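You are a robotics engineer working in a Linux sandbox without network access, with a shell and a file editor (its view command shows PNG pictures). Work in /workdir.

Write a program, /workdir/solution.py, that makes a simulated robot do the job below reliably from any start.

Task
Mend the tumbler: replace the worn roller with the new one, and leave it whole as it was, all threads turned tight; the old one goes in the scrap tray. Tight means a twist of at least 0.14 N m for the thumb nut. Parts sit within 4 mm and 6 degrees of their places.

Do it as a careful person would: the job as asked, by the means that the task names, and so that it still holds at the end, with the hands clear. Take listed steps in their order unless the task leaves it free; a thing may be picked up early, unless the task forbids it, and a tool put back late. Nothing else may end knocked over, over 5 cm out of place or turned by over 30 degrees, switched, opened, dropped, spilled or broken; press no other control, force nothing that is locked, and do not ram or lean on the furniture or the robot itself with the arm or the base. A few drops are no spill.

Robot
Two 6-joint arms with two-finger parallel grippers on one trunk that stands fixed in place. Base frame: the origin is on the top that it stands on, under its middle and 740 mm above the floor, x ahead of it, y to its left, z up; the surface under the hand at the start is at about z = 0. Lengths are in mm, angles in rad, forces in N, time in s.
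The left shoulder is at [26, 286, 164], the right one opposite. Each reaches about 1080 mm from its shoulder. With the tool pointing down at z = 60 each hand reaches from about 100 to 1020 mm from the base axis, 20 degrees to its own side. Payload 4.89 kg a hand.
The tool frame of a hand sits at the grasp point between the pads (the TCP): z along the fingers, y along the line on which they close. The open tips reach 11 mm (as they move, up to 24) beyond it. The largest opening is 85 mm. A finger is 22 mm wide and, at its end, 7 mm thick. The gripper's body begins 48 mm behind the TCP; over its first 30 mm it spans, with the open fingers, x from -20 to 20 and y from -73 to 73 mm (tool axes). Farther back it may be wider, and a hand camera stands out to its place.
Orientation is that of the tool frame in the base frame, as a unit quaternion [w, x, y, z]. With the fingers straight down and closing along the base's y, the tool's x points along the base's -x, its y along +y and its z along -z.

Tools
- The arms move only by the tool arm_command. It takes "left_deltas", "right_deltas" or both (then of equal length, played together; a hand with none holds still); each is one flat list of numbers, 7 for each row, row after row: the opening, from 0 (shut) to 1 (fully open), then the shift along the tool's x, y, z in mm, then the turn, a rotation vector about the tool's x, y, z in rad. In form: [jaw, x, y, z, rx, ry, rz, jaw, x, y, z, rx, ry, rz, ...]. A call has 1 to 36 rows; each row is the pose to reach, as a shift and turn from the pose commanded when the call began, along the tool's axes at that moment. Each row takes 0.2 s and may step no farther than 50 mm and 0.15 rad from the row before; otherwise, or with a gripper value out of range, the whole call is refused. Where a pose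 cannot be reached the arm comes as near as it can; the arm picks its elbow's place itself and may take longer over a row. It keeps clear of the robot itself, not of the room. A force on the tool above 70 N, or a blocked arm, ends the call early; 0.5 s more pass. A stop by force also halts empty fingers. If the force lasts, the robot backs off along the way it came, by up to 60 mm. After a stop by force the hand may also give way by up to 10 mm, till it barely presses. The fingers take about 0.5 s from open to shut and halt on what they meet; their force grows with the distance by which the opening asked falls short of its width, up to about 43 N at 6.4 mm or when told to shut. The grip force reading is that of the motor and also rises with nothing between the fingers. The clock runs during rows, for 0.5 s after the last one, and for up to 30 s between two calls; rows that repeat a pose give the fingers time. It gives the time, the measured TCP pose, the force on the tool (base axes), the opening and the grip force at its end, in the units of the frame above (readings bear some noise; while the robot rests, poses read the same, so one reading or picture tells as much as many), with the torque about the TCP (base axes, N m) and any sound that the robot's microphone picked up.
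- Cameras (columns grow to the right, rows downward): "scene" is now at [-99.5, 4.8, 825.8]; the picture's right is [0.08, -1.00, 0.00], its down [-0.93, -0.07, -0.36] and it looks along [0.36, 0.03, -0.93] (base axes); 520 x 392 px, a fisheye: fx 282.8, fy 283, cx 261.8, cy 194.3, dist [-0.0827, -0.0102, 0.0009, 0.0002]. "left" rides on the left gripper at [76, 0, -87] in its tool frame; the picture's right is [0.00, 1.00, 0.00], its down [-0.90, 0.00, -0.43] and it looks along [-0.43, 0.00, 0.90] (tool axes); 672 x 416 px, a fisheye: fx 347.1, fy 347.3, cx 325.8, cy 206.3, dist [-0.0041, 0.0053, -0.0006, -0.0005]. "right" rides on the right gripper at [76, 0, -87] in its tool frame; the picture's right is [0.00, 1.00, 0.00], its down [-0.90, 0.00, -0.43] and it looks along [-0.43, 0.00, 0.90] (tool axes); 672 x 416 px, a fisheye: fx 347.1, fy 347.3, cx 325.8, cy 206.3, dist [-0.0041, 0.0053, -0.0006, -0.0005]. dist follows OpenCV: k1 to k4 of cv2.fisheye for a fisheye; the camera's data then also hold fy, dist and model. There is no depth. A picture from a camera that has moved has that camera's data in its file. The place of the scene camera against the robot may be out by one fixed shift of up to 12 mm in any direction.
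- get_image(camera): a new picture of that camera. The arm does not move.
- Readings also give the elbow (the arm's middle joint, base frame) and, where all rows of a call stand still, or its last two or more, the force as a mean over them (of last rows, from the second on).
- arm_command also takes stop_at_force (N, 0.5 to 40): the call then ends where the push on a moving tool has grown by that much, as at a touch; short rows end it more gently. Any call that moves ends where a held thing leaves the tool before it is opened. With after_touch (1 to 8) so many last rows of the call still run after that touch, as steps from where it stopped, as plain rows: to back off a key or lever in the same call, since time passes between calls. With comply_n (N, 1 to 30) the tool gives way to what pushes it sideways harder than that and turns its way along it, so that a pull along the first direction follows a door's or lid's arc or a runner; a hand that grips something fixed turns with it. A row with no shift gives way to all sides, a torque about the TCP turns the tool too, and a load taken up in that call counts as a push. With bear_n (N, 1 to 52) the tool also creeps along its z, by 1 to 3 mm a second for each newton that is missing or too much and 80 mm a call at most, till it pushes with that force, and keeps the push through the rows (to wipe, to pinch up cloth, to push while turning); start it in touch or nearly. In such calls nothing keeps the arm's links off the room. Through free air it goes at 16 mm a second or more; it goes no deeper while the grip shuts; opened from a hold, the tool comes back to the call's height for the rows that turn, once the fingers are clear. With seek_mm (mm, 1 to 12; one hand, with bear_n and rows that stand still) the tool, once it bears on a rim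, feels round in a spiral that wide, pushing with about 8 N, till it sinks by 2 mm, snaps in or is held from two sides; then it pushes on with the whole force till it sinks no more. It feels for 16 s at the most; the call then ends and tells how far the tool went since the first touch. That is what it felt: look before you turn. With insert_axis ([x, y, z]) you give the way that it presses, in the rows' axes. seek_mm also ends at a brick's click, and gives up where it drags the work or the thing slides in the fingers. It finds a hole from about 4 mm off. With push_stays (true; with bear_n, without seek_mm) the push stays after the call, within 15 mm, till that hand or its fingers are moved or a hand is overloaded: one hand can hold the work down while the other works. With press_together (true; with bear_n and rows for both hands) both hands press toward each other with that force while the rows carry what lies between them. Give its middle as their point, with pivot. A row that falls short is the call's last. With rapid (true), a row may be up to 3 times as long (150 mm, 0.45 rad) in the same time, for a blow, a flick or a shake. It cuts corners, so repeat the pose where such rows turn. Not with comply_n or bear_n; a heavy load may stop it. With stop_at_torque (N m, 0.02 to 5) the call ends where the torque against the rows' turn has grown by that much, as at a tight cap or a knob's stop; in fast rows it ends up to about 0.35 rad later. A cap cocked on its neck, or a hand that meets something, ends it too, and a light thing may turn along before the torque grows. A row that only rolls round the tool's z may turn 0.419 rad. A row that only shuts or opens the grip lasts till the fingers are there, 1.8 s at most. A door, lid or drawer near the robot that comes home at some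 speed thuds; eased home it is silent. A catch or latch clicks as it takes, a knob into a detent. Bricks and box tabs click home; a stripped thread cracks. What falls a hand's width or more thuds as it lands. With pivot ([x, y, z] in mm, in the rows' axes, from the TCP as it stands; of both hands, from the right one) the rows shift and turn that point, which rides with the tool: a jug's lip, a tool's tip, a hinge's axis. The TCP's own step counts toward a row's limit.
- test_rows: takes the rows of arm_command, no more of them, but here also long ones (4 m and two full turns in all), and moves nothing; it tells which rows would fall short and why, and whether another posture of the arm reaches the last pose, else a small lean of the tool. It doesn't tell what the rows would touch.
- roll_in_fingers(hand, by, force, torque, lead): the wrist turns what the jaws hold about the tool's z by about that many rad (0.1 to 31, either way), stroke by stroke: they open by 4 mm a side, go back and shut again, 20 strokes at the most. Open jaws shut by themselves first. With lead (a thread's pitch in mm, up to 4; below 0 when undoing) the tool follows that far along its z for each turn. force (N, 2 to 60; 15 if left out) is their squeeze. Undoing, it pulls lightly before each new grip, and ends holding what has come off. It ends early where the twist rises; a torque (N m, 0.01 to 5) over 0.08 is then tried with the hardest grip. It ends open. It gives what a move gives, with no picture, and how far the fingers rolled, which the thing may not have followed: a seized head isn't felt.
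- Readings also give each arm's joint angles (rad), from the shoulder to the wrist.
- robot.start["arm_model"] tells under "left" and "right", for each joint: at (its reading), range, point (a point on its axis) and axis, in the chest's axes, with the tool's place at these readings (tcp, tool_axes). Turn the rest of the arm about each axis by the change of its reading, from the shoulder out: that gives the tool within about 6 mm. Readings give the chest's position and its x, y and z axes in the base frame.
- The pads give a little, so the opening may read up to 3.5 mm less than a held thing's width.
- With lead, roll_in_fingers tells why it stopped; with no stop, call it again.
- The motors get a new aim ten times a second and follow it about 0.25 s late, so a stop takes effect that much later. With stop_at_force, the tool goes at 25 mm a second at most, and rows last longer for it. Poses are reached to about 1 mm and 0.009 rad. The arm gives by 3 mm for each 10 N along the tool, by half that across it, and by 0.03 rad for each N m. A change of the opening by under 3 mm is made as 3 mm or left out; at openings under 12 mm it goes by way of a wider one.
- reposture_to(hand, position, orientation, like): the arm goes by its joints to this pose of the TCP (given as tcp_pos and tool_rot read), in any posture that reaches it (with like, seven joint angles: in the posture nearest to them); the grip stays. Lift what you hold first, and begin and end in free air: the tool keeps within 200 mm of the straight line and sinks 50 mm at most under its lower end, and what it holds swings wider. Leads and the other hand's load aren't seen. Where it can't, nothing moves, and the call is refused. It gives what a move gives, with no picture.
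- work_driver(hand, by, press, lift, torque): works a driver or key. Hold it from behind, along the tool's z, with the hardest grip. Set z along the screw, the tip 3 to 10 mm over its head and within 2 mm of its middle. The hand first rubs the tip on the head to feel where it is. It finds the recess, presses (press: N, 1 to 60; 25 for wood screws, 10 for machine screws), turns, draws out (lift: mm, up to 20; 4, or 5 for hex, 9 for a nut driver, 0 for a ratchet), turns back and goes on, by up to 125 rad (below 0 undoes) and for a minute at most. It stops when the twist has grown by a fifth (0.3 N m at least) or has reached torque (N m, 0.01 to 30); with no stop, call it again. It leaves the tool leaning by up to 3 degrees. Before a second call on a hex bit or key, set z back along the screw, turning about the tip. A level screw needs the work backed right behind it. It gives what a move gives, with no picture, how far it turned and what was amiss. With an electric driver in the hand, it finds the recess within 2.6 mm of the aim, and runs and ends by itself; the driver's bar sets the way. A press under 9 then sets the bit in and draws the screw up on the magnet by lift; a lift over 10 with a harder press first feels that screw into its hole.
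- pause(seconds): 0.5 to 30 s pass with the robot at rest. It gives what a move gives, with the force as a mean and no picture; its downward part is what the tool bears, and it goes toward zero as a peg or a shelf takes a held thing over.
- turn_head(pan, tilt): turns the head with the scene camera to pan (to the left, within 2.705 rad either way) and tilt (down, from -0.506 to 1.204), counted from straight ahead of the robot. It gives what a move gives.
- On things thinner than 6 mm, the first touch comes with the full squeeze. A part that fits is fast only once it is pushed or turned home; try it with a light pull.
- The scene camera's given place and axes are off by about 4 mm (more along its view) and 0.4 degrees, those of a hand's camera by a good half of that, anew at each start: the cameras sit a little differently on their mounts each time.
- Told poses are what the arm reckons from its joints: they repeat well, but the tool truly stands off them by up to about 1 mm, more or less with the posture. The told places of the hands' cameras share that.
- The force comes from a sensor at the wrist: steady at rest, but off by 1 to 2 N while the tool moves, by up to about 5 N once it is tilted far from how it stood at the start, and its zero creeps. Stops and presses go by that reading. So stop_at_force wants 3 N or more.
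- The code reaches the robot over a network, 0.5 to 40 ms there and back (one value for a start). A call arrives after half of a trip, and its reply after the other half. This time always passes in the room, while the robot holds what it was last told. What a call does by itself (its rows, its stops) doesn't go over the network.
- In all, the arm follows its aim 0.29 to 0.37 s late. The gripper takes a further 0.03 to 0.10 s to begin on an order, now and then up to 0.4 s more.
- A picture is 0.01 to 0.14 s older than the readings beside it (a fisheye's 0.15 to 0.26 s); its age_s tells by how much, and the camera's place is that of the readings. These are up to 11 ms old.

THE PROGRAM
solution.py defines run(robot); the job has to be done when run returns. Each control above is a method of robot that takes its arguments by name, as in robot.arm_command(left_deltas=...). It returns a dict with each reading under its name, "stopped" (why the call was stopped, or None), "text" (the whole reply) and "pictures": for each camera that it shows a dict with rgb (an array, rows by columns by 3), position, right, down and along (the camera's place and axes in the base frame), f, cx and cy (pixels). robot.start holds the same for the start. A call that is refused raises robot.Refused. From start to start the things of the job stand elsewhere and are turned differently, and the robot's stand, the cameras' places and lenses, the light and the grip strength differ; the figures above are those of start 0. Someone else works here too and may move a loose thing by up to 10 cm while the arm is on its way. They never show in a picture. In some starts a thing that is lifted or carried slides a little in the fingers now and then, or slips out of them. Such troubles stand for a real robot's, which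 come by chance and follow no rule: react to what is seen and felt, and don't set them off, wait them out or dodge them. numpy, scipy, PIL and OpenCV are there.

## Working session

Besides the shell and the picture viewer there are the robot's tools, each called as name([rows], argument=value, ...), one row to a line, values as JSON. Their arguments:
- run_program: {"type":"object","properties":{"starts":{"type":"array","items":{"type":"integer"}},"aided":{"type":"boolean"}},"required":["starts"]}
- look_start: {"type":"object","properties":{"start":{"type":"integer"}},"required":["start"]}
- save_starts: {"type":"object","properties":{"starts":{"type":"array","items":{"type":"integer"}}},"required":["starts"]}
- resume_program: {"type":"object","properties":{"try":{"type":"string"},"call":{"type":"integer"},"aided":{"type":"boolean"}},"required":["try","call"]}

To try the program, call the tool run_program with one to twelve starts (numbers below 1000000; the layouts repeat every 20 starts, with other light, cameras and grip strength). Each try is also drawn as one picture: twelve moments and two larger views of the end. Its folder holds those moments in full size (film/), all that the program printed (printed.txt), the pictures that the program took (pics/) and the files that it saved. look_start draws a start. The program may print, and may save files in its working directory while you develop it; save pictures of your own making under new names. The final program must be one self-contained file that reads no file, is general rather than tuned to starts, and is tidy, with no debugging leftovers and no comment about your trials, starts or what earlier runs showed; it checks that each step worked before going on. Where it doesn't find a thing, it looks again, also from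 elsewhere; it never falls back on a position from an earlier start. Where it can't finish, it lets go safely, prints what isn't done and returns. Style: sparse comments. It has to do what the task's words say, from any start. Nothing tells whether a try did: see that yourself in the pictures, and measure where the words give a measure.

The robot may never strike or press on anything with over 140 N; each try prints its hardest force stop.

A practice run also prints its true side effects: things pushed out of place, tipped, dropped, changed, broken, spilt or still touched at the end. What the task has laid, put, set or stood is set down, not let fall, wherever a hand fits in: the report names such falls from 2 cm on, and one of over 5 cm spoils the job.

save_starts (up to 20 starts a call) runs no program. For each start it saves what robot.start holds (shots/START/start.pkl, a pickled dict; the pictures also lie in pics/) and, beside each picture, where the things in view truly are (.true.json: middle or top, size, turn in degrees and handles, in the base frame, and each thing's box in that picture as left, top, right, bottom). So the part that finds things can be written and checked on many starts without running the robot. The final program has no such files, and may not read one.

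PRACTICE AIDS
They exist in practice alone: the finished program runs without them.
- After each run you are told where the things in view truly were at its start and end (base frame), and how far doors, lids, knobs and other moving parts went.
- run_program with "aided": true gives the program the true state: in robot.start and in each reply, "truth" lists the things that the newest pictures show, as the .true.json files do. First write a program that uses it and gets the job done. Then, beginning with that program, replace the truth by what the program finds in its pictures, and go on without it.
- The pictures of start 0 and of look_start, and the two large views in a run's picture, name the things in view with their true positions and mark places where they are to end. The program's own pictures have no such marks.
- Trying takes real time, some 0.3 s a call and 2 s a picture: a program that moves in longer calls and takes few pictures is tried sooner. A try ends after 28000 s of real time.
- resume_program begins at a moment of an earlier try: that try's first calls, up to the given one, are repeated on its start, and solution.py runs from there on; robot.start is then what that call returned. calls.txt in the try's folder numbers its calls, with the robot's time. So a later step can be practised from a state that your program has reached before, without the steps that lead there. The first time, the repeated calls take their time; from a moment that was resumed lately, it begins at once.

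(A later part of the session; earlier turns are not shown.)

```bash
cd /workdir && cat dev/job.py | sed -n 420,900p
```

```text
        self.travel(arm, stance(self.tumbler.p + 240 * UP, arm.heading(self.tumbler.p) - 2))
        views = [arm.look()]
        if not self.sight(views[0], self.tumbler):
            self.find(arm, self.tumbler)
            raise Setback('it stood elsewhere')
        spot = self.tumbler.p * LEVEL
        for yaw in arm.heading(spot) + np.array([-2, 0, 2]):
            self.travel(arm, stance(spot + 168 * UP + 15 * rot(yaw * UP) @ X, yaw))
            views.append(arm.look())
        self.tumbler.T = pose(spot, rot(self.tumbler.yaw * UP))
        fit(views, {self.tumbler: slack(10, 10, 0.1, 0.03, 0.03, 5)}, self.things, 9, calibrate=True)
        gives = {self.tumbler: slack(2, 2, 0.1, 0.03, 0.03, 1), self.barrel: slack(5, 0.5, 1, 0.3, 0.3, 0.5),
                 self.worn: slack(2, 0.3, 0.3, 0.05, 0.05, 0.2),
                 **{keeper: slack(0.5, 0.5, 0.3, 0.1, 0.1, 2) for keeper in self.keepers}}
        if fit(views, gives, self.things, 3, calibrate=True)[0] < 0.42:
            self.tumbler.lost = True
            raise Setback('the views do not agree')
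        arm.mount = views[0].mount

    # Taking things

    def grasps(self, arm, part):
        """Ways to grip a part. One that has fallen over is held so that tilting the hand tips it up again."""
        kind = part.kind
        if part.upright:
            turns = np.arange(kind.ways) * 2 * np.pi / kind.ways
            ways = [(shift, turn, 0, False) for shift in kind.shifts for turn in turns if not (shift and part.parent)]
        else:
            ways = [(0, k * QUARTER, 0, kind is NUT and k % 2) for k in range(4)]
            if kind is KEEPER and self.tray.under(part.p):
                ways += [(0, turn, TIP_FROM, True) for turn in (QUARTER, -QUARTER)
                         if rot((part.yaw + turn) * UP) @ X @ part.T[:3, 2] < 0.5]
        if kind is KEEPER and not part.parent:
            ways += [(shift, turn, 0, False) for shift in (6, -6) for turn in (QUARTER, -QUARTER)]
        body = hull(part.solids()[:1])
        for shift, turn, tilt, tips in ways:
            along, across, _ = rot((part.yaw + turn) * UP).T
            roll, pitch = (0, tilt) if tilt or part.parent else arm.lean(part.p + shift * along, part.yaw + turn)
            yield Grasp(shift, turn, roll, pitch, np.ptp(body @ across), tips)

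    def hand_on(self, arm, part, grasp):
        spot = apply(part.T, grasp.shift * rot(grasp.turn * UP) @ X)
        hand = arm.stance(spot, part.yaw + grasp.turn, grasp.roll, grasp.pitch)
        hand[:3] -= (tip_reach(grasp.width) - (part.kind.bite if part.upright else 5)) * tool_pose(hand)[:3, 2]
        fingers = hull(placed(closing(grasp), tool_pose(hand)))
        return raised(hand, hand[2] + self.floor(part.p) + 0.5 - fingers[:, 2].min())

    def options(self, part, *ignored):
        """Costs, arms and grasps, best first; one that has no room or has failed before counts as blocked."""
        solids, options = self.standing(part, *ignored), []
        points = hull(solids)
        for rank, arm in enumerate(self.arms[::-1] if part in (self.new, self.worn) else self.arms):
            for grasp in self.grasps(arm, part):
                hand = self.hand_on(arm, part, grasp)
                tool = tool_pose(hand + 3 * RISE)
                gripper = placed(closing(grasp), tool)
                room = min(clearance(solids, hull(gripper)), clearance(gripper, points))
                blocks = sum(alike(hand, old) for old in self.failed) + (room < -1)
                blocks += arm.strain(tool[:3, 3], tool[:3, :3]) > 5
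                cost = max(0, 2 - room) + 0.3 * abs(wrap(hand[3])) + abs(grasp.shift) * (grasp.width / 80) ** 2
                cost += 8 * rank + 10 * abs(grasp.roll) + 5 * abs(grasp.pitch) - 7 * grasp.tips
                options.append((cost + BLOCKED * blocks, arm, grasp))
        return sorted(options, key=first)

    def free(self, part, *ignored):
        return self.options(part, *ignored)[0][0] < BLOCKED / 2

    def choose(self, part, onward):
        """The best arm and grasp that reach the part and, if it is to go `onward`, its seat."""
        seat = self.tumbler.T @ part.seat
        for _, arm, grasp in self.options(part):
            stops = [self.hand_on(arm, part, grasp)]
            if onward and part.upright and part.kind is not NUT:
                stops.append(arm.stance(seat[:3, 3] + 15 * UP, bearing(seat[:3, 0]) + grasp.turn, 0, grasp.pitch))
            if self.reaches(arm, *stops):
                return arm, grasp
        raise GiveUp(f'no hand reaches the {part.name}')

    def approach(self, part, onward=False, wary=True):
        """Lower the open fingers around a part, with a second look from above if in doubt; returns the arm."""
        for _ in range(3):
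            (arm, grasp), planned = self.choose(part, onward), part.T
            self.travel(arm, self.hand_on(arm, part, grasp))
            self.find(arm, part)
            if abs((part.T - planned) * [30, 30, 30, 1]).max() < 10:
                break
        else:
            raise Setback('it does not keep still')
        hand, arm.grasp = self.hand_on(arm, part, grasp), grasp
        arm.grip(opening(grasp))
        self.travel(arm, hand)
        self.failed.append(hand)
        if arm.feel(raised(hand, hand[2] + 5)):
            raise Setback('the fingers met something')
        if part.parent is None:
            if not self.measure_closely(arm.look(), part) and wary:
                self.failed.pop()
                self.withdraw(arm)
                return self.approach(part, onward, wary=False)
            hand = self.hand_on(arm, part, grasp)
            arm.go(raised(hand, arm.aim[2]))
        if arm.feel(hand, step=1.5, force=4):
            arm.go(arm.aim + RISE)
        return arm

    def strokes(self, part, fixture):
        """Costs, arms and end poses of strokes that push a part along a fixture's wall and past its end."""
        foot, body, solids = fixture.solids()[0], hull(part.solids()), self.standing(part, fixture)
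        place = apply(np.linalg.inv(foot.T), part.p)
        gaps = (abs(place) - foot.half)[:2]
        k, past = gaps.argmax(), 15 if part in (self.new, self.worn) else 55
        for arm, way, lean in product(self.arms, (1, -1), (0.25, 0)):
            out, ahead = np.sign(place[k]) * foot.T[:3, k], way * foot.T[:3, 1 - k]
            tips = part.p + max(0, 15 - gaps[k]) * out + (((body - part.p) @ ahead).min() - 18) * ahead
            pitch = -0.2 if lean or fixture is self.tumbler else 0
            start = arm.stance(tips, bearing(-out), lean * np.cross(ahead, out)[2], pitch)
            start = raised(start, 0.7 * tips[2] + tip_reach(0))
            stroke = np.linspace(0, foot.half[1 - k] - way * place[1 - k] + past, 4)[:, None] * (ahead + 0.1 * out)
            moving = np.r_[body, hull(placed(gripper_model(0), tool_pose(start)))]
            cost = np.linalg.norm(stroke[-1]) + 25 * arm.strain(start[:3] + stroke, tool_pose(start)[:3, :3]).max()
            cost += 300 * (clearance(solids + [TRUNK], moving + stroke[:, None]) < 0).sum() + 40 * (not lean)
            yield cost, arm, start, start + stance(stroke[-1], 0)

    def sweep(self, part, fixture):
        """Push out a part that lies too near a fixture to be gripped."""
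        for _, arm, start, end in sorted(self.strokes(part, fixture), key=first):
            if not any(alike(start, old) for old in self.failed) and self.reaches(arm, start, end):
                self.failed.append(start)
                self.travel(arm, start)
                arm.grip(0)
                if not arm.feel(start):
                    arm.feel(end, force=10)
                    part.T = pose((arm.aim - start)[:3] * LEVEL) @ part.T
                arm.go(raised(arm.aim, self.height(arm)), step=15)
                arm.grip(85)
                part.lost = True
                return self.find(arm, part)

    def take(self, part, onward=False):
        nearest = min(self.fixtures, key=lambda fixture: clearance(fixture.solids(), part.p[None] + 30 * UP))
        if nearest.under(part.p, 60) and not self.floor(part.p) and not self.free(part):
            self.sweep(part, nearest)
        arm = self.approach(part, onward)
        if part.kind is NUT and part.parent:
            self.slack_nuts.add(part)
            if 'come off' not in arm.roll(-1):
                raise Setback('it does not come off')
            part.T = pose(apply(arm.T, (tip_reach(arm.gap) - NUT.bite) * UP))
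        if part.kind is NUT and part.upright:
            part.T = pose(part.p, rot(arm.aim[3] * UP))
        width = arm.grasp.width
        arm.grip(0 if width < 30 else 0.7 * width)
        if not 0.85 * width - 1 < arm.gap < width + 2:
            part.lost = part.parent is None
            raise Setback('the fingers did not close on it')
        parent, start = part.parent, arm.aim
        part.attach(arm)
        arm.load = part
        self.amiss.add(part)
        R = part.local[:3, :3]
        across = R[:, abs(R[1]).argmax()]
        part.local = pose(part.local[:3, 3] * [1, 0, 1], rot(np.cross(across * np.sign(across[1]), Y)) @ R)
        if arm.feel(start + (part.kind.entry + 5) * RISE, step=3, force=12):
            arm.feel(start, step=3)
            self.release(arm, parent)
            raise Setback('it is caught')
        return arm

    # Putting things

    def release(self, arm, parent):
        arm.load.attach(parent)
        arm.load = None
        self.withdraw(arm)

    def withdraw(self, arm):
        if arm.aim[2] < self.height(arm) - 1:
            arm.grip(max(arm.jaw, opening(arm.grasp)) if arm.grasp else arm.jaw)
            arm.go(raised(arm.aim, self.height(arm)), step=15)

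    def free_spot(self, arm, tray):
        """The hand pose that lays the load in a tray, near its own spot and with room for the fingers."""
        part, pitch = arm.load, TIP_TO if arm.grasp.tips else arm.level()
        (x, y, _), axes = tray.kind.model[0].half - 5, rot(tray.yaw * UP)
        solids, options = self.standing(tray), []
        for turn in np.arange(4) * QUARTER:
            tool = tool_pose(arm.carrying(np.zeros(3), turn, pitch))
            body = hull(placed(part.kind.model, tool @ part.local))
            height = TRAY_FLOOR - body[:, 2].min()
            points = np.r_[body, hull(placed(gripper_model(opening(arm.grasp)), tool))] + height * UP
            low = points[points[:, 2] < 2 * tray.kind.model[1].half[2] + 2]
            (x0, y0, _), (x1, y1, _) = low.min(0), low.max(0)
            if x1 - x0 > 2 * x or y1 - y0 > 2 * y:
                continue
            offsets = grid(np.linspace(-x - x0, x - x1, 25), np.linspace(-y - y0, y - y1, 37), [0]).reshape(-1, 3)
            spots = offsets @ axes.T + tray.p * LEVEL
            room = clearance(solids, spots[:, None] + points[points[:, 2] < 110][::3] @ axes.T)
            costs = np.linalg.norm(offsets[:, :2] - part.spot, axis=1) + 25 * arm.strain(spots, axes @ tool[:3, :3])
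            costs += np.interp(room, [-9, 3, 8, 28], [3000, 40, 15, 0])
            for hand in self.failed:
                costs += 100 * (np.linalg.norm(spots[:, :2] - hand[:2], axis=1) < 30)
            for k in costs.argsort()[np.arange(0, np.sqrt(len(costs)), 4).astype(int) ** 2]:
                hand = arm.carrying(spots[k] + height * UP, tray.yaw + turn, pitch)
                options.append((costs[k] + 20 * abs(wrap(hand[3])), hand))
        options.sort(key=first)
        if not (part.upright or arm.grasp.tips):
            options.sort(key=lambda option: not self.tippable(part, tool_pose(option[1]) @ part.local))
        for _, hand in options:
            if self.reaches(arm, hand):
                return hand
        raise GiveUp(f'the hand does not reach the {tray.name}')

    def tippable(self, part, T):
        ghost = Thing(part.name, part.kind)
        ghost.T = T
        cost, _, grasp = self.options(ghost)[0]
        return grasp.tips and cost < 0

    def lay(self, arm):
        part = arm.load
        tray = self.scrap if part is self.worn else self.tray
        hand, planned = self.free_spot(arm, tray), tray.T
        self.travel(arm, hand)
        self.find(arm, tray)
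        if abs((tray.T - planned) * [100, 100, 100, 1]).max() > 2:
            hand = self.free_spot(arm, tray)
        self.travel(arm, hand)
        if arm.feel(hand + 10 * RISE) or not arm.feel(hand - 8 * RISE, step=1.2, force=3.5):
            self.failed.append(hand)
            raise Setback('it does not come to rest in the tray')
        self.release(arm, None)
        self.amiss.discard(part)
        part.lost = arm.grasp.tips
        self.find(arm, part)

    def seat(self, arm):
        part = arm.load

        def hand():
            goal = self.tumbler.T @ part.perch
            yaw = 0 if part.kind is NUT else arm.measured()[3] + bearing(goal[:3, 0]) - part.yaw
            return arm.carrying(goal[:3, 3], yaw, arm.level())

        for _ in range(4):
            planned = hand()
            self.travel(arm, planned)
            view = arm.look()
            if not self.sight(view, self.tumbler):
                self.find(arm, self.tumbler)
                continue
            if part is not self.barrel:
                self.refine(view, part, slack(1.5, 0.2, 3, 0.3, 4, 0.4), 6)
            goal = hand()
            if np.linalg.norm(goal[:2] - planned[:2]) > 8:
                continue
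            arm.go(raised(goal, arm.aim[2]))
            if arm.feel(goal + (part.kind.entry + 4) * RISE):
                continue
            arm.feel(goal - 3 * RISE, step=1.2, force=4)
            for seek in ({}, {'seek_mm': 3}):
                arm.go(arm.aim, bear_n=8, **seek)
                if arm.aim[2] < goal[2] + {NUT: 1.5, KEEPER: 2}.get(part.kind, 5):
                    arm.go(stance(arm.aim[:3], *goal[3:]))
                    self.release(arm, self.tumbler)
                    part.local = part.perch
                    return
            arm.feel(goal + (part.kind.entry + 5) * RISE, step=3, force=15)
        raise Setback('it does not go home')

    def check_seat(self, arm, part):
        rest = part.local
        self.amiss.add(part)
        for view in self.views(arm, part.p):
            if self.sight(view, part):
                off = np.linalg.inv(rest) @ part.local
                axis = 2 if part.kind is NUT else 0
                if np.linalg.norm(off[:3, 3]) < 2.5 and abs(off[axis, axis]) > np.cos(0.07):
                    self.amiss.discard(part)
                    return
            part.local = rest
        raise Setback('it does not sit right')

    # The steps

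    def locate(self, thing):
        self.find(self.left if thing.p[1] > 0 else self.right, thing)

    def remove(self, part):
        self.lay(part.parent if part.parent in self.arms else self.take(self.hindrance(part) or part))

    def retrieve(self, part):
        """Set a part that has fallen down properly, if the fingers have room at it."""
        self.amiss.discard(part)
        if self.free(part):
            self.remove(part)

    def hindrance(self, part):
        """Another loose part that leaves the fingers no room at this one."""
        if part.parent is None and not self.free(part):
            return next((other for other in self.parts if other.parent is None and self.free(part, other)), None)

    def install(self, part):
        if self.hindrance(part):
            return self.remove(part)
        arm = self.take(part, onward=True)
        if not part.upright or abs(arm.grasp.pitch) > 0.35 or (part.kind is KEEPER and arm.grasp.shift):
            return self.lay(arm)
        self.seat(arm)
        self.check_seat(arm, part)

    def tighten(self, nut):
        arm = self.approach(nut)
        if nut.parent is None:
            return
        self.amiss.add(nut)
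        tight = 'rose to the torque' in arm.roll(1, torque=TWIST)
        self.withdraw(arm)
        nut.local = nut.seat
        self.check_seat(arm, nut)
        if not tight:
            raise Setback('it is not tight')
        self.slack_nuts.discard(nut)

    def inspect(self, part):
        self.locate(self.scrap)
        self.locate(part)
        self.inspected = True

    def steps_left(self):
        """What is still to be done as things stand, in order."""
        seated = [part for part in self.parts if part.parent is self.tumbler]
        strays = [part for part in self.parts if part.parent is None and self.tumbler.under(part.p)]
        steps = [(self.calibrate, arm) for arm in self.arms[::-1] if arm.mount is None]
        steps += [(self.remove, arm.load) for arm in self.arms if arm.load]
        steps += [(self.locate, thing) for thing in self.fixtures + self.parts if thing.lost]
        steps += [(self.remove, part) for part in seated if part in self.amiss]
        steps += [(self.remove, part) for part in strays if not seated or self.free(part)]
        steps += [(self.retrieve, part) for part in (self.barrel, self.worn) if part in self.amiss]
        if strays or self.worn in seated:
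            steps += [(self.remove, part) for part in seated]
        if not all(self.scrap.under(p) for p in hull(self.worn.solids())):
            steps.append((self.remove, self.worn))
        for part in (self.new, *self.keepers[::-1], *self.nuts[::-1], self.barrel):
            if part not in seated:
                steps.append((self.install, part))
            if part in self.slack_nuts:
                steps.append((self.tighten, part))
        return steps if self.inspected else steps + [(self.inspect, self.worn)]

    def mend(self):
        self.survey()
        setbacks = 0
        while steps := self.steps_left():
            if setbacks > 20 or max(arm.clock for arm in self.arms) > TIME_LIMIT:
                raise GiveUp('too many tries have failed')
            step, thing = steps[0]
            try:
                for arm in self.arms:
                    if not arm.load:
                        self.withdraw(arm)
                step(thing)
                self.failed = []
            except (Setback, self.robot.Refused) as trouble:
                print(f'{step.__name__} {thing.name}: {trouble}')
                self.robot.pause(seconds=2)
                setbacks += 1

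    def clear_away(self):
        """Set down whatever is still held and take the hands back."""
        for arm in self.arms:
            with suppress(Setback, GiveUp, self.robot.Refused):
                if arm.load:
                    arm.feel(arm.aim - (arm.aim[2] - 15) * RISE)
                    self.release(arm, None)
                self.withdraw(arm)
                self.travel(arm, arm.home)


def run(robot):
    job = Job(robot)
    try:
        job.mend()
        print('The tumbler is mended.')
    except (GiveUp, Setback, robot.Refused) as trouble:
        print(f'Stopped: {trouble}. Not done:', ', '.join(f'{step.__name__} {t.name}' for step, t in job.steps_left()))
    job.clear_away()
```

View /workdir/runs/041_start319/film.png

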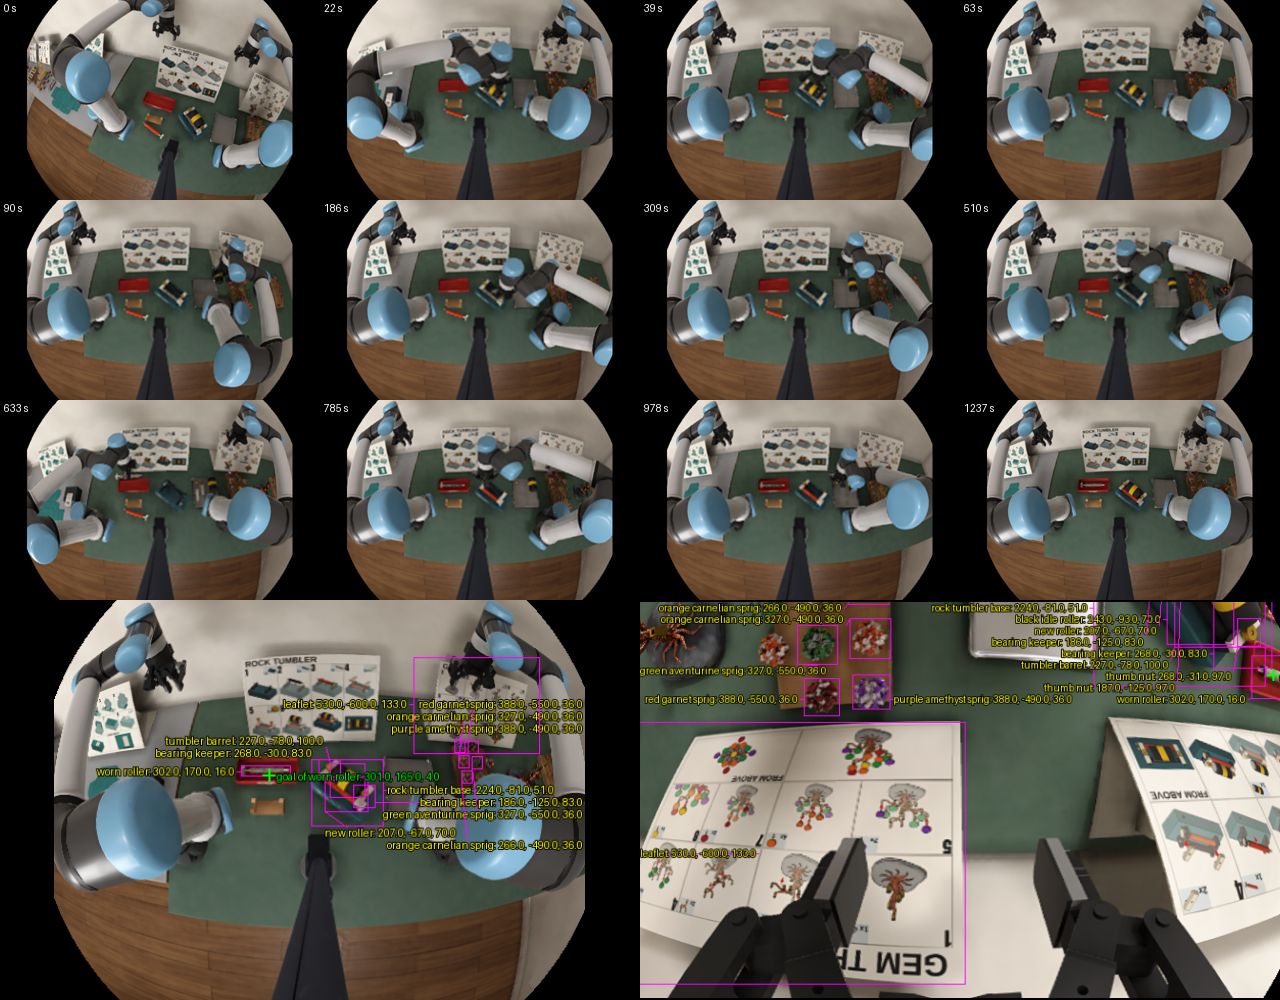

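View /workdir/runs/041_start312/film.png

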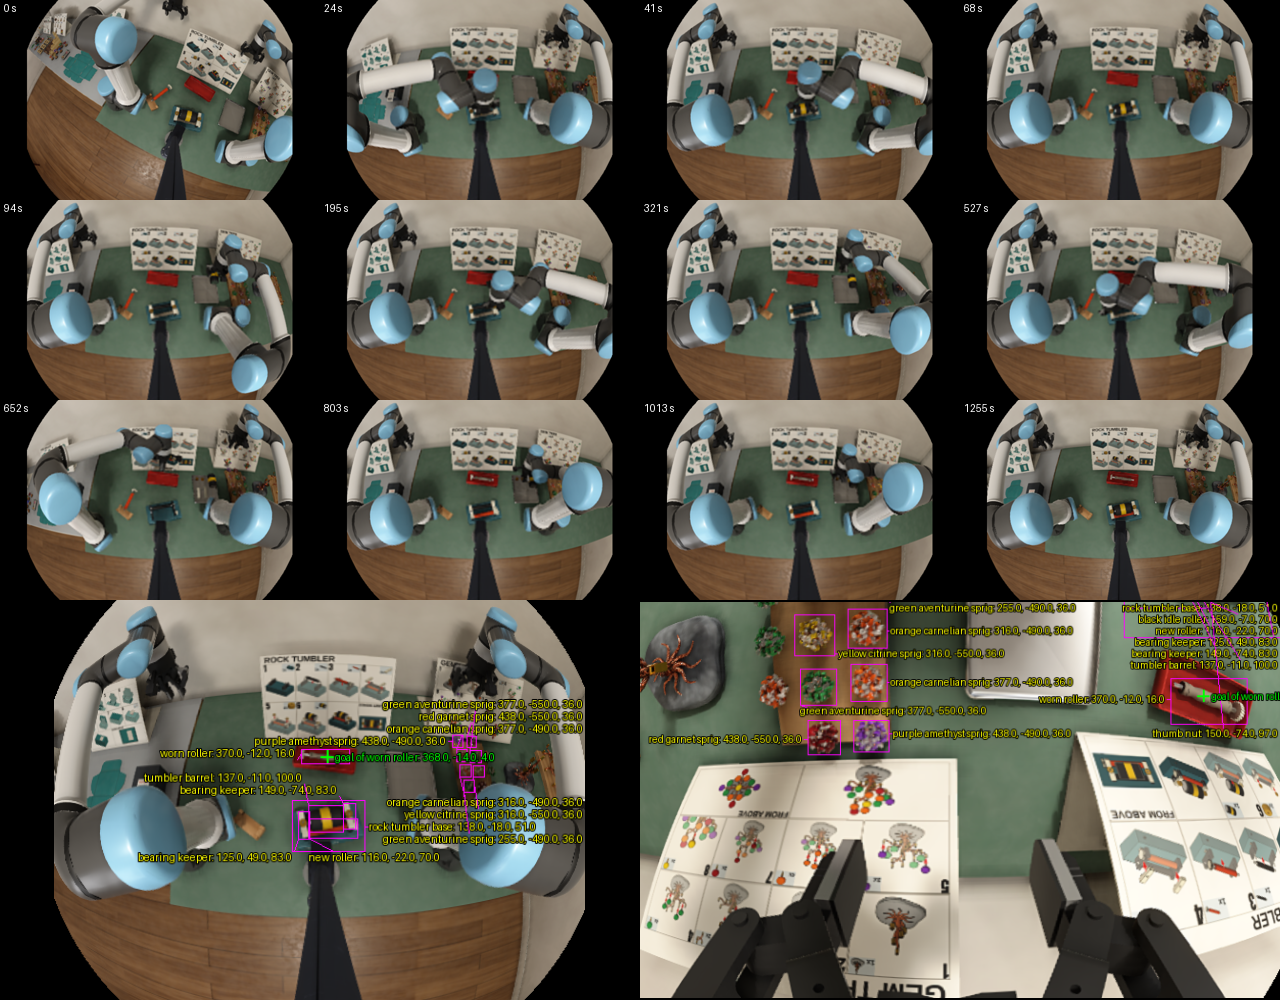

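```bash
cd /workdir && cat dev/v4.py; for s in 312 302 307 311 319; do echo == $s; ls runs/041_start$s/pics | grep png | tr '\n' ' ' | sed 's/\.png//g'; echo; done
```

```text
import sys,cv2,numpy as np,glob
run=sys.argv[1]; ims=[]
for i in sys.argv[2].split(','):
    im=cv2.imread(glob.glob(f'/workdir/runs/{run}/pics/{int(i):03d}_*.png')[0]); im=cv2.resize(im,(672,416)); cv2.putText(im,i,(5,25),0,.8,(0,0,255),2); ims.append(im)
if len(ims)%2: ims.append(0*ims[0])
cv2.imwrite('/tmp/m.png',np.vstack([np.hstack(ims[k:k+2]) for k in range(0,len(ims),2)]))
== 312
000_left 000_right 000_scene 005_scene 008_left 011_left 013_left 016_left 020_right 023_right 025_right 028_right 032_right 035_right 040_left 045_right 060_right 068_right 071_right 093_right 100_right 103_right 121_right 128_right 131_right 143_right 150_right 153_right 162_right 169_right 173_left 183_left 189_left 192_left 195_left 202_left 210_left 214_right 217_right 225_right 234_right 237_right 240_right 248_right 257_right 260_right 264_right 273_right 281_right 284_right 294_right 297_right 300_right 308_right 316_right 319_right 329_right 332_right 336_right 342_right 351_right 355_right 356_right 
== 302
000_left 000_right 000_scene 005_scene 008_left 011_left 013_left 016_left 020_right 023_right 025_right 028_right 032_right 037_left 040_left 045_right 060_right 068_right 071_right 092_right 099_right 102_right 120_right 127_right 130_right 142_right 149_right 152_right 161_right 168_right 172_left 182_left 188_left 191_left 194_left 202_left 205_left 209_left 215_left 224_left 228_right 231_right 238_right 247_right 250_right 253_right 260_right 270_right 273_right 277_right 284_right 292_right 296_right 306_right 309_right 312_right 320_right 328_right 331_right 341_right 344_right 348_right 354_right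 363_right 368_left 369_left 
== 307
000_left 000_right 000_scene 005_scene 008_left 011_left 013_left 016_left 020_right 023_right 025_right 028_right 032_right 037_left 040_left 045_right 060_right 068_right 071_right 092_right 099_right 102_right 120_right 128_right 131_right 143_right 150_right 153_right 163_right 169_right 173_left 183_left 189_left 192_left 200_left 203_left 210_left 218_left 223_right 226_right 233_right 243_right 246_right 249_right 256_right 265_right 273_right 276_right 280_right 289_right 297_right 300_right 310_right 313_right 316_right 324_right 332_right 335_right 345_right 348_right 352_right 358_right 367_right 372_left 373_left 
== 311
000_left 000_right 000_scene 005_scene 008_left 011_left 013_left 016_left 020_right 022_right 025_right 027_right 031_right 036_left 039_left 044_right 058_right 068_right 071_right 093_right 100_right 103_right 121_right 127_right 131_right 143_right 150_right 153_right 162_right 170_right 174_left 184_left 190_left 193_left 200_left 204_left 210_left 214_left 223_left 228_right 231_right 238_right 248_right 251_right 254_right 261_right 271_right 274_right 278_right 286_right 294_right 298_right 309_right 312_right 315_right 324_right 332_right 335_right 345_right 348_right 352_right 358_right 367_right 371_left 372_left 
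== 319
000_left 000_right 000_scene 005_scene 008_left 011_left 013_left 016_left 020_right 023_right 025_right 028_right 032_right 037_left 040_left 045_right 059_right 068_right 071_right 092_right 099_right 102_right 121_right 128_right 131_right 143_right 150_right 153_right 162_right 169_right 173_left 182_left 189_left 192_left 195_left 201_left 210_left 214_right 217_right 225_right 233_right 236_right 239_right 246_right 256_right 259_right 263_right 270_right 279_right 282_right 292_right 295_right 298_right 306_right 314_right 317_right 327_right 330_right 334_right 346_right 349_right 355_right 363_right 368_left 369_left 
```

```bash
cd /workdir && python3 dev/v4.py 041_start312 294,329,351,355 && cp /tmp/m.png /tmp/m312.png; python3 dev/v4.py 041_start302 202,205,209,224 && cp /tmp/m.png /tmp/m302.png; python3 dev/v4.py 041_start319 334,346,349,363 && cp /tmp/m.png /tmp/m319.png; python3 dev/v4.py 041_start307 192,200 && cp /tmp/m.png /tmp/a.png; python3 dev/v4.py 041_start311 193,200 && python3 -c "
import cv2,numpy as np
cv2.imwrite('/tmp/m307.png',np.vstack([cv2.imread('/tmp/a.png'),cv2.imread('/tmp/m.png')]))"; cmp solution.py runs/041_start319/solution.py && echo same; grep -n "#" solution.py
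```

```text
same
23:# ---------------------------------------------------------------- geometry
145:# ---------------------------------------------------------------- models
200:    turn: float  # after which it looks the same again
201:    rests: list  # height of its middle and tilt, for each way it may lie
202:    sure: float  # support of a clear sighting
203:    bite: float = 0  # how far the finger tips reach past its middle
204:    entry: float = 0  # how far above its seat it first meets the tumbler
205:    ways: int = 2  # from how many sides it can be gripped
206:    shifts: tuple = (0,)  # and how far from its middle
267:# ---------------------------------------------------------------- vision
269:# Hue, saturation and value (the mat's is 1): each rises from 0 to 1 and falls again over four marks.
465:# ---------------------------------------------------------------- arms
511:    NEAREST = 252  # of a low wrist to the arm's base
512:    WRIST = 270  # behind the TCP
635:# ---------------------------------------------------------------- the job
638:FALLEN = 0.81  # how clearly a part that has fallen over shows, against an upright one
672:    # Moving about
718:    # Finding things
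901:    # Taking things
1050:    # Putting things
1164:    # The steps
```

View /tmp/m312.png

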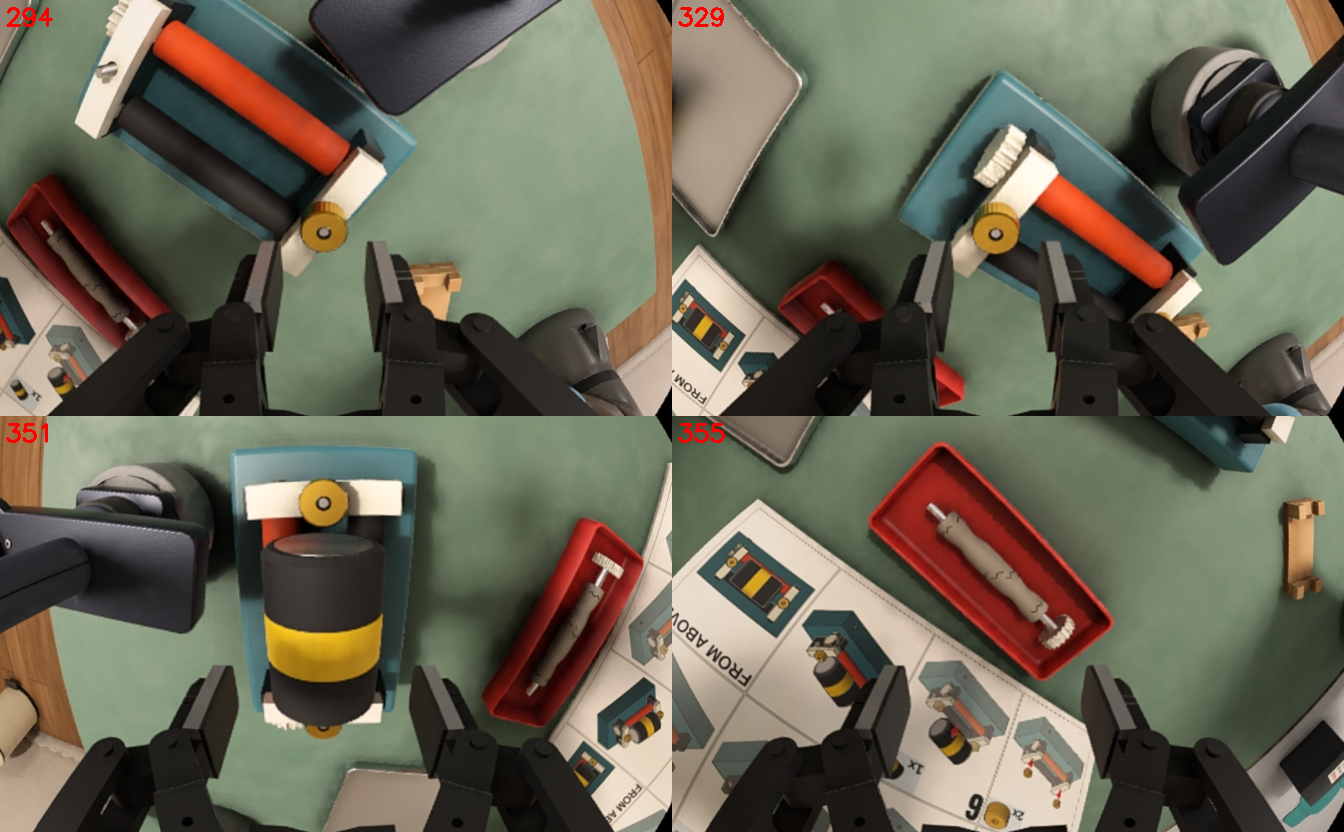

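View /tmp/m302.png

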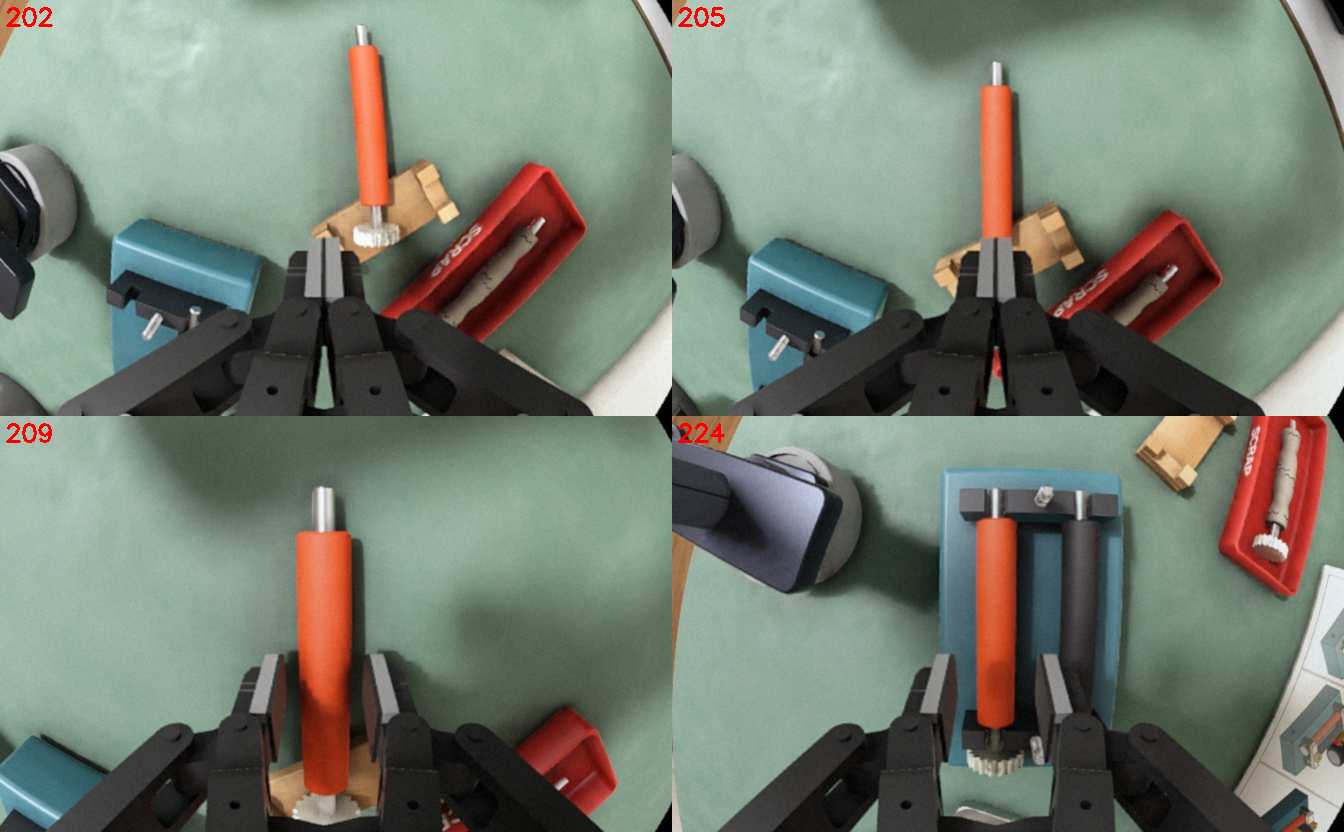

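View /tmp/m319.png

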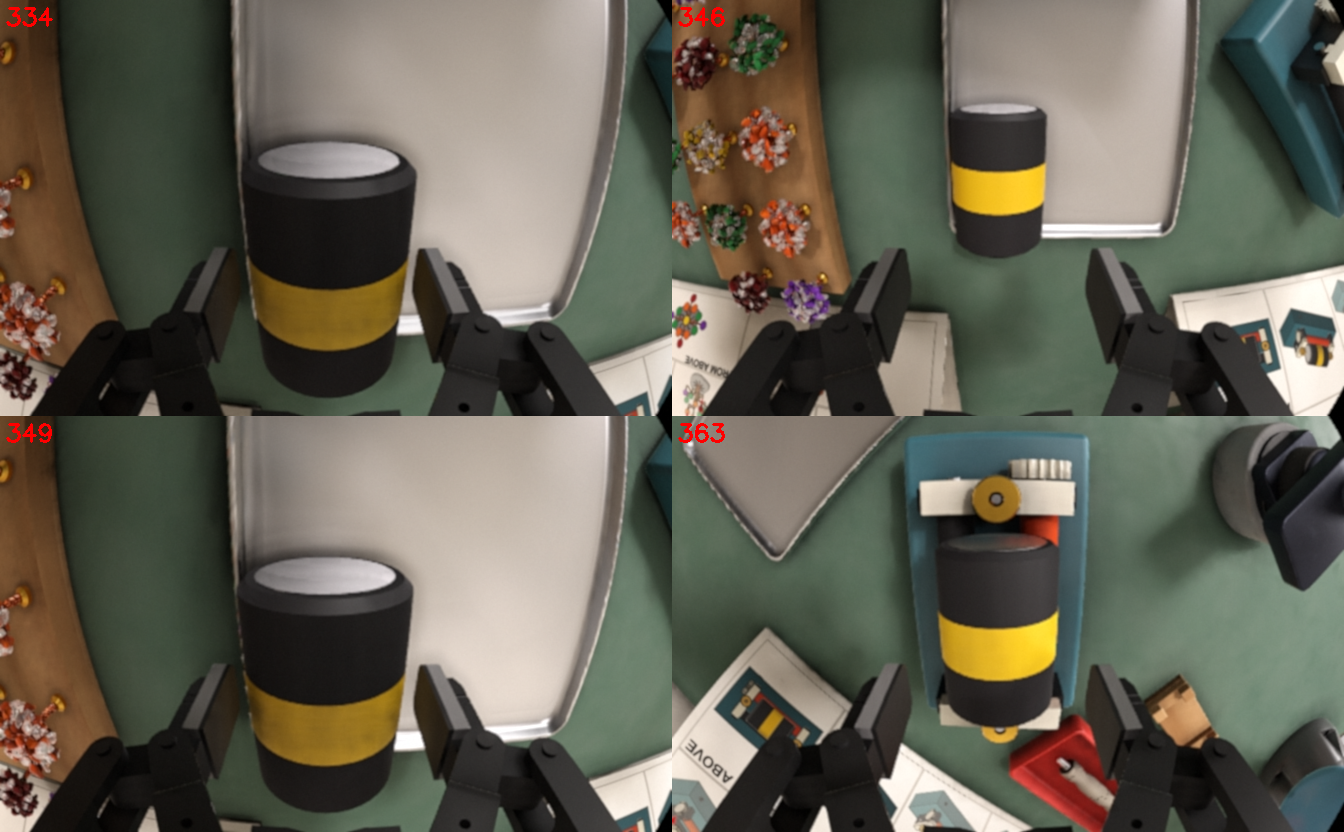

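View /tmp/m307.png

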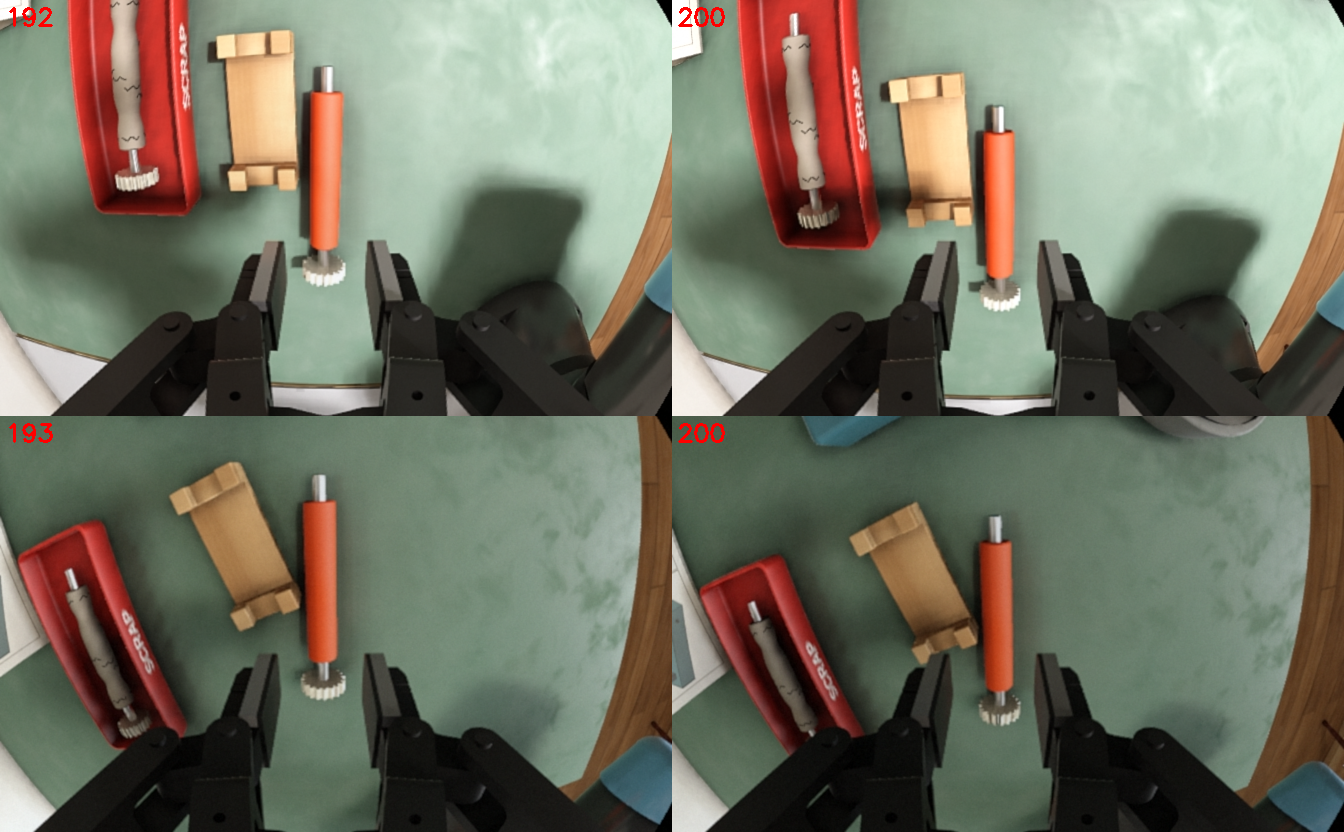

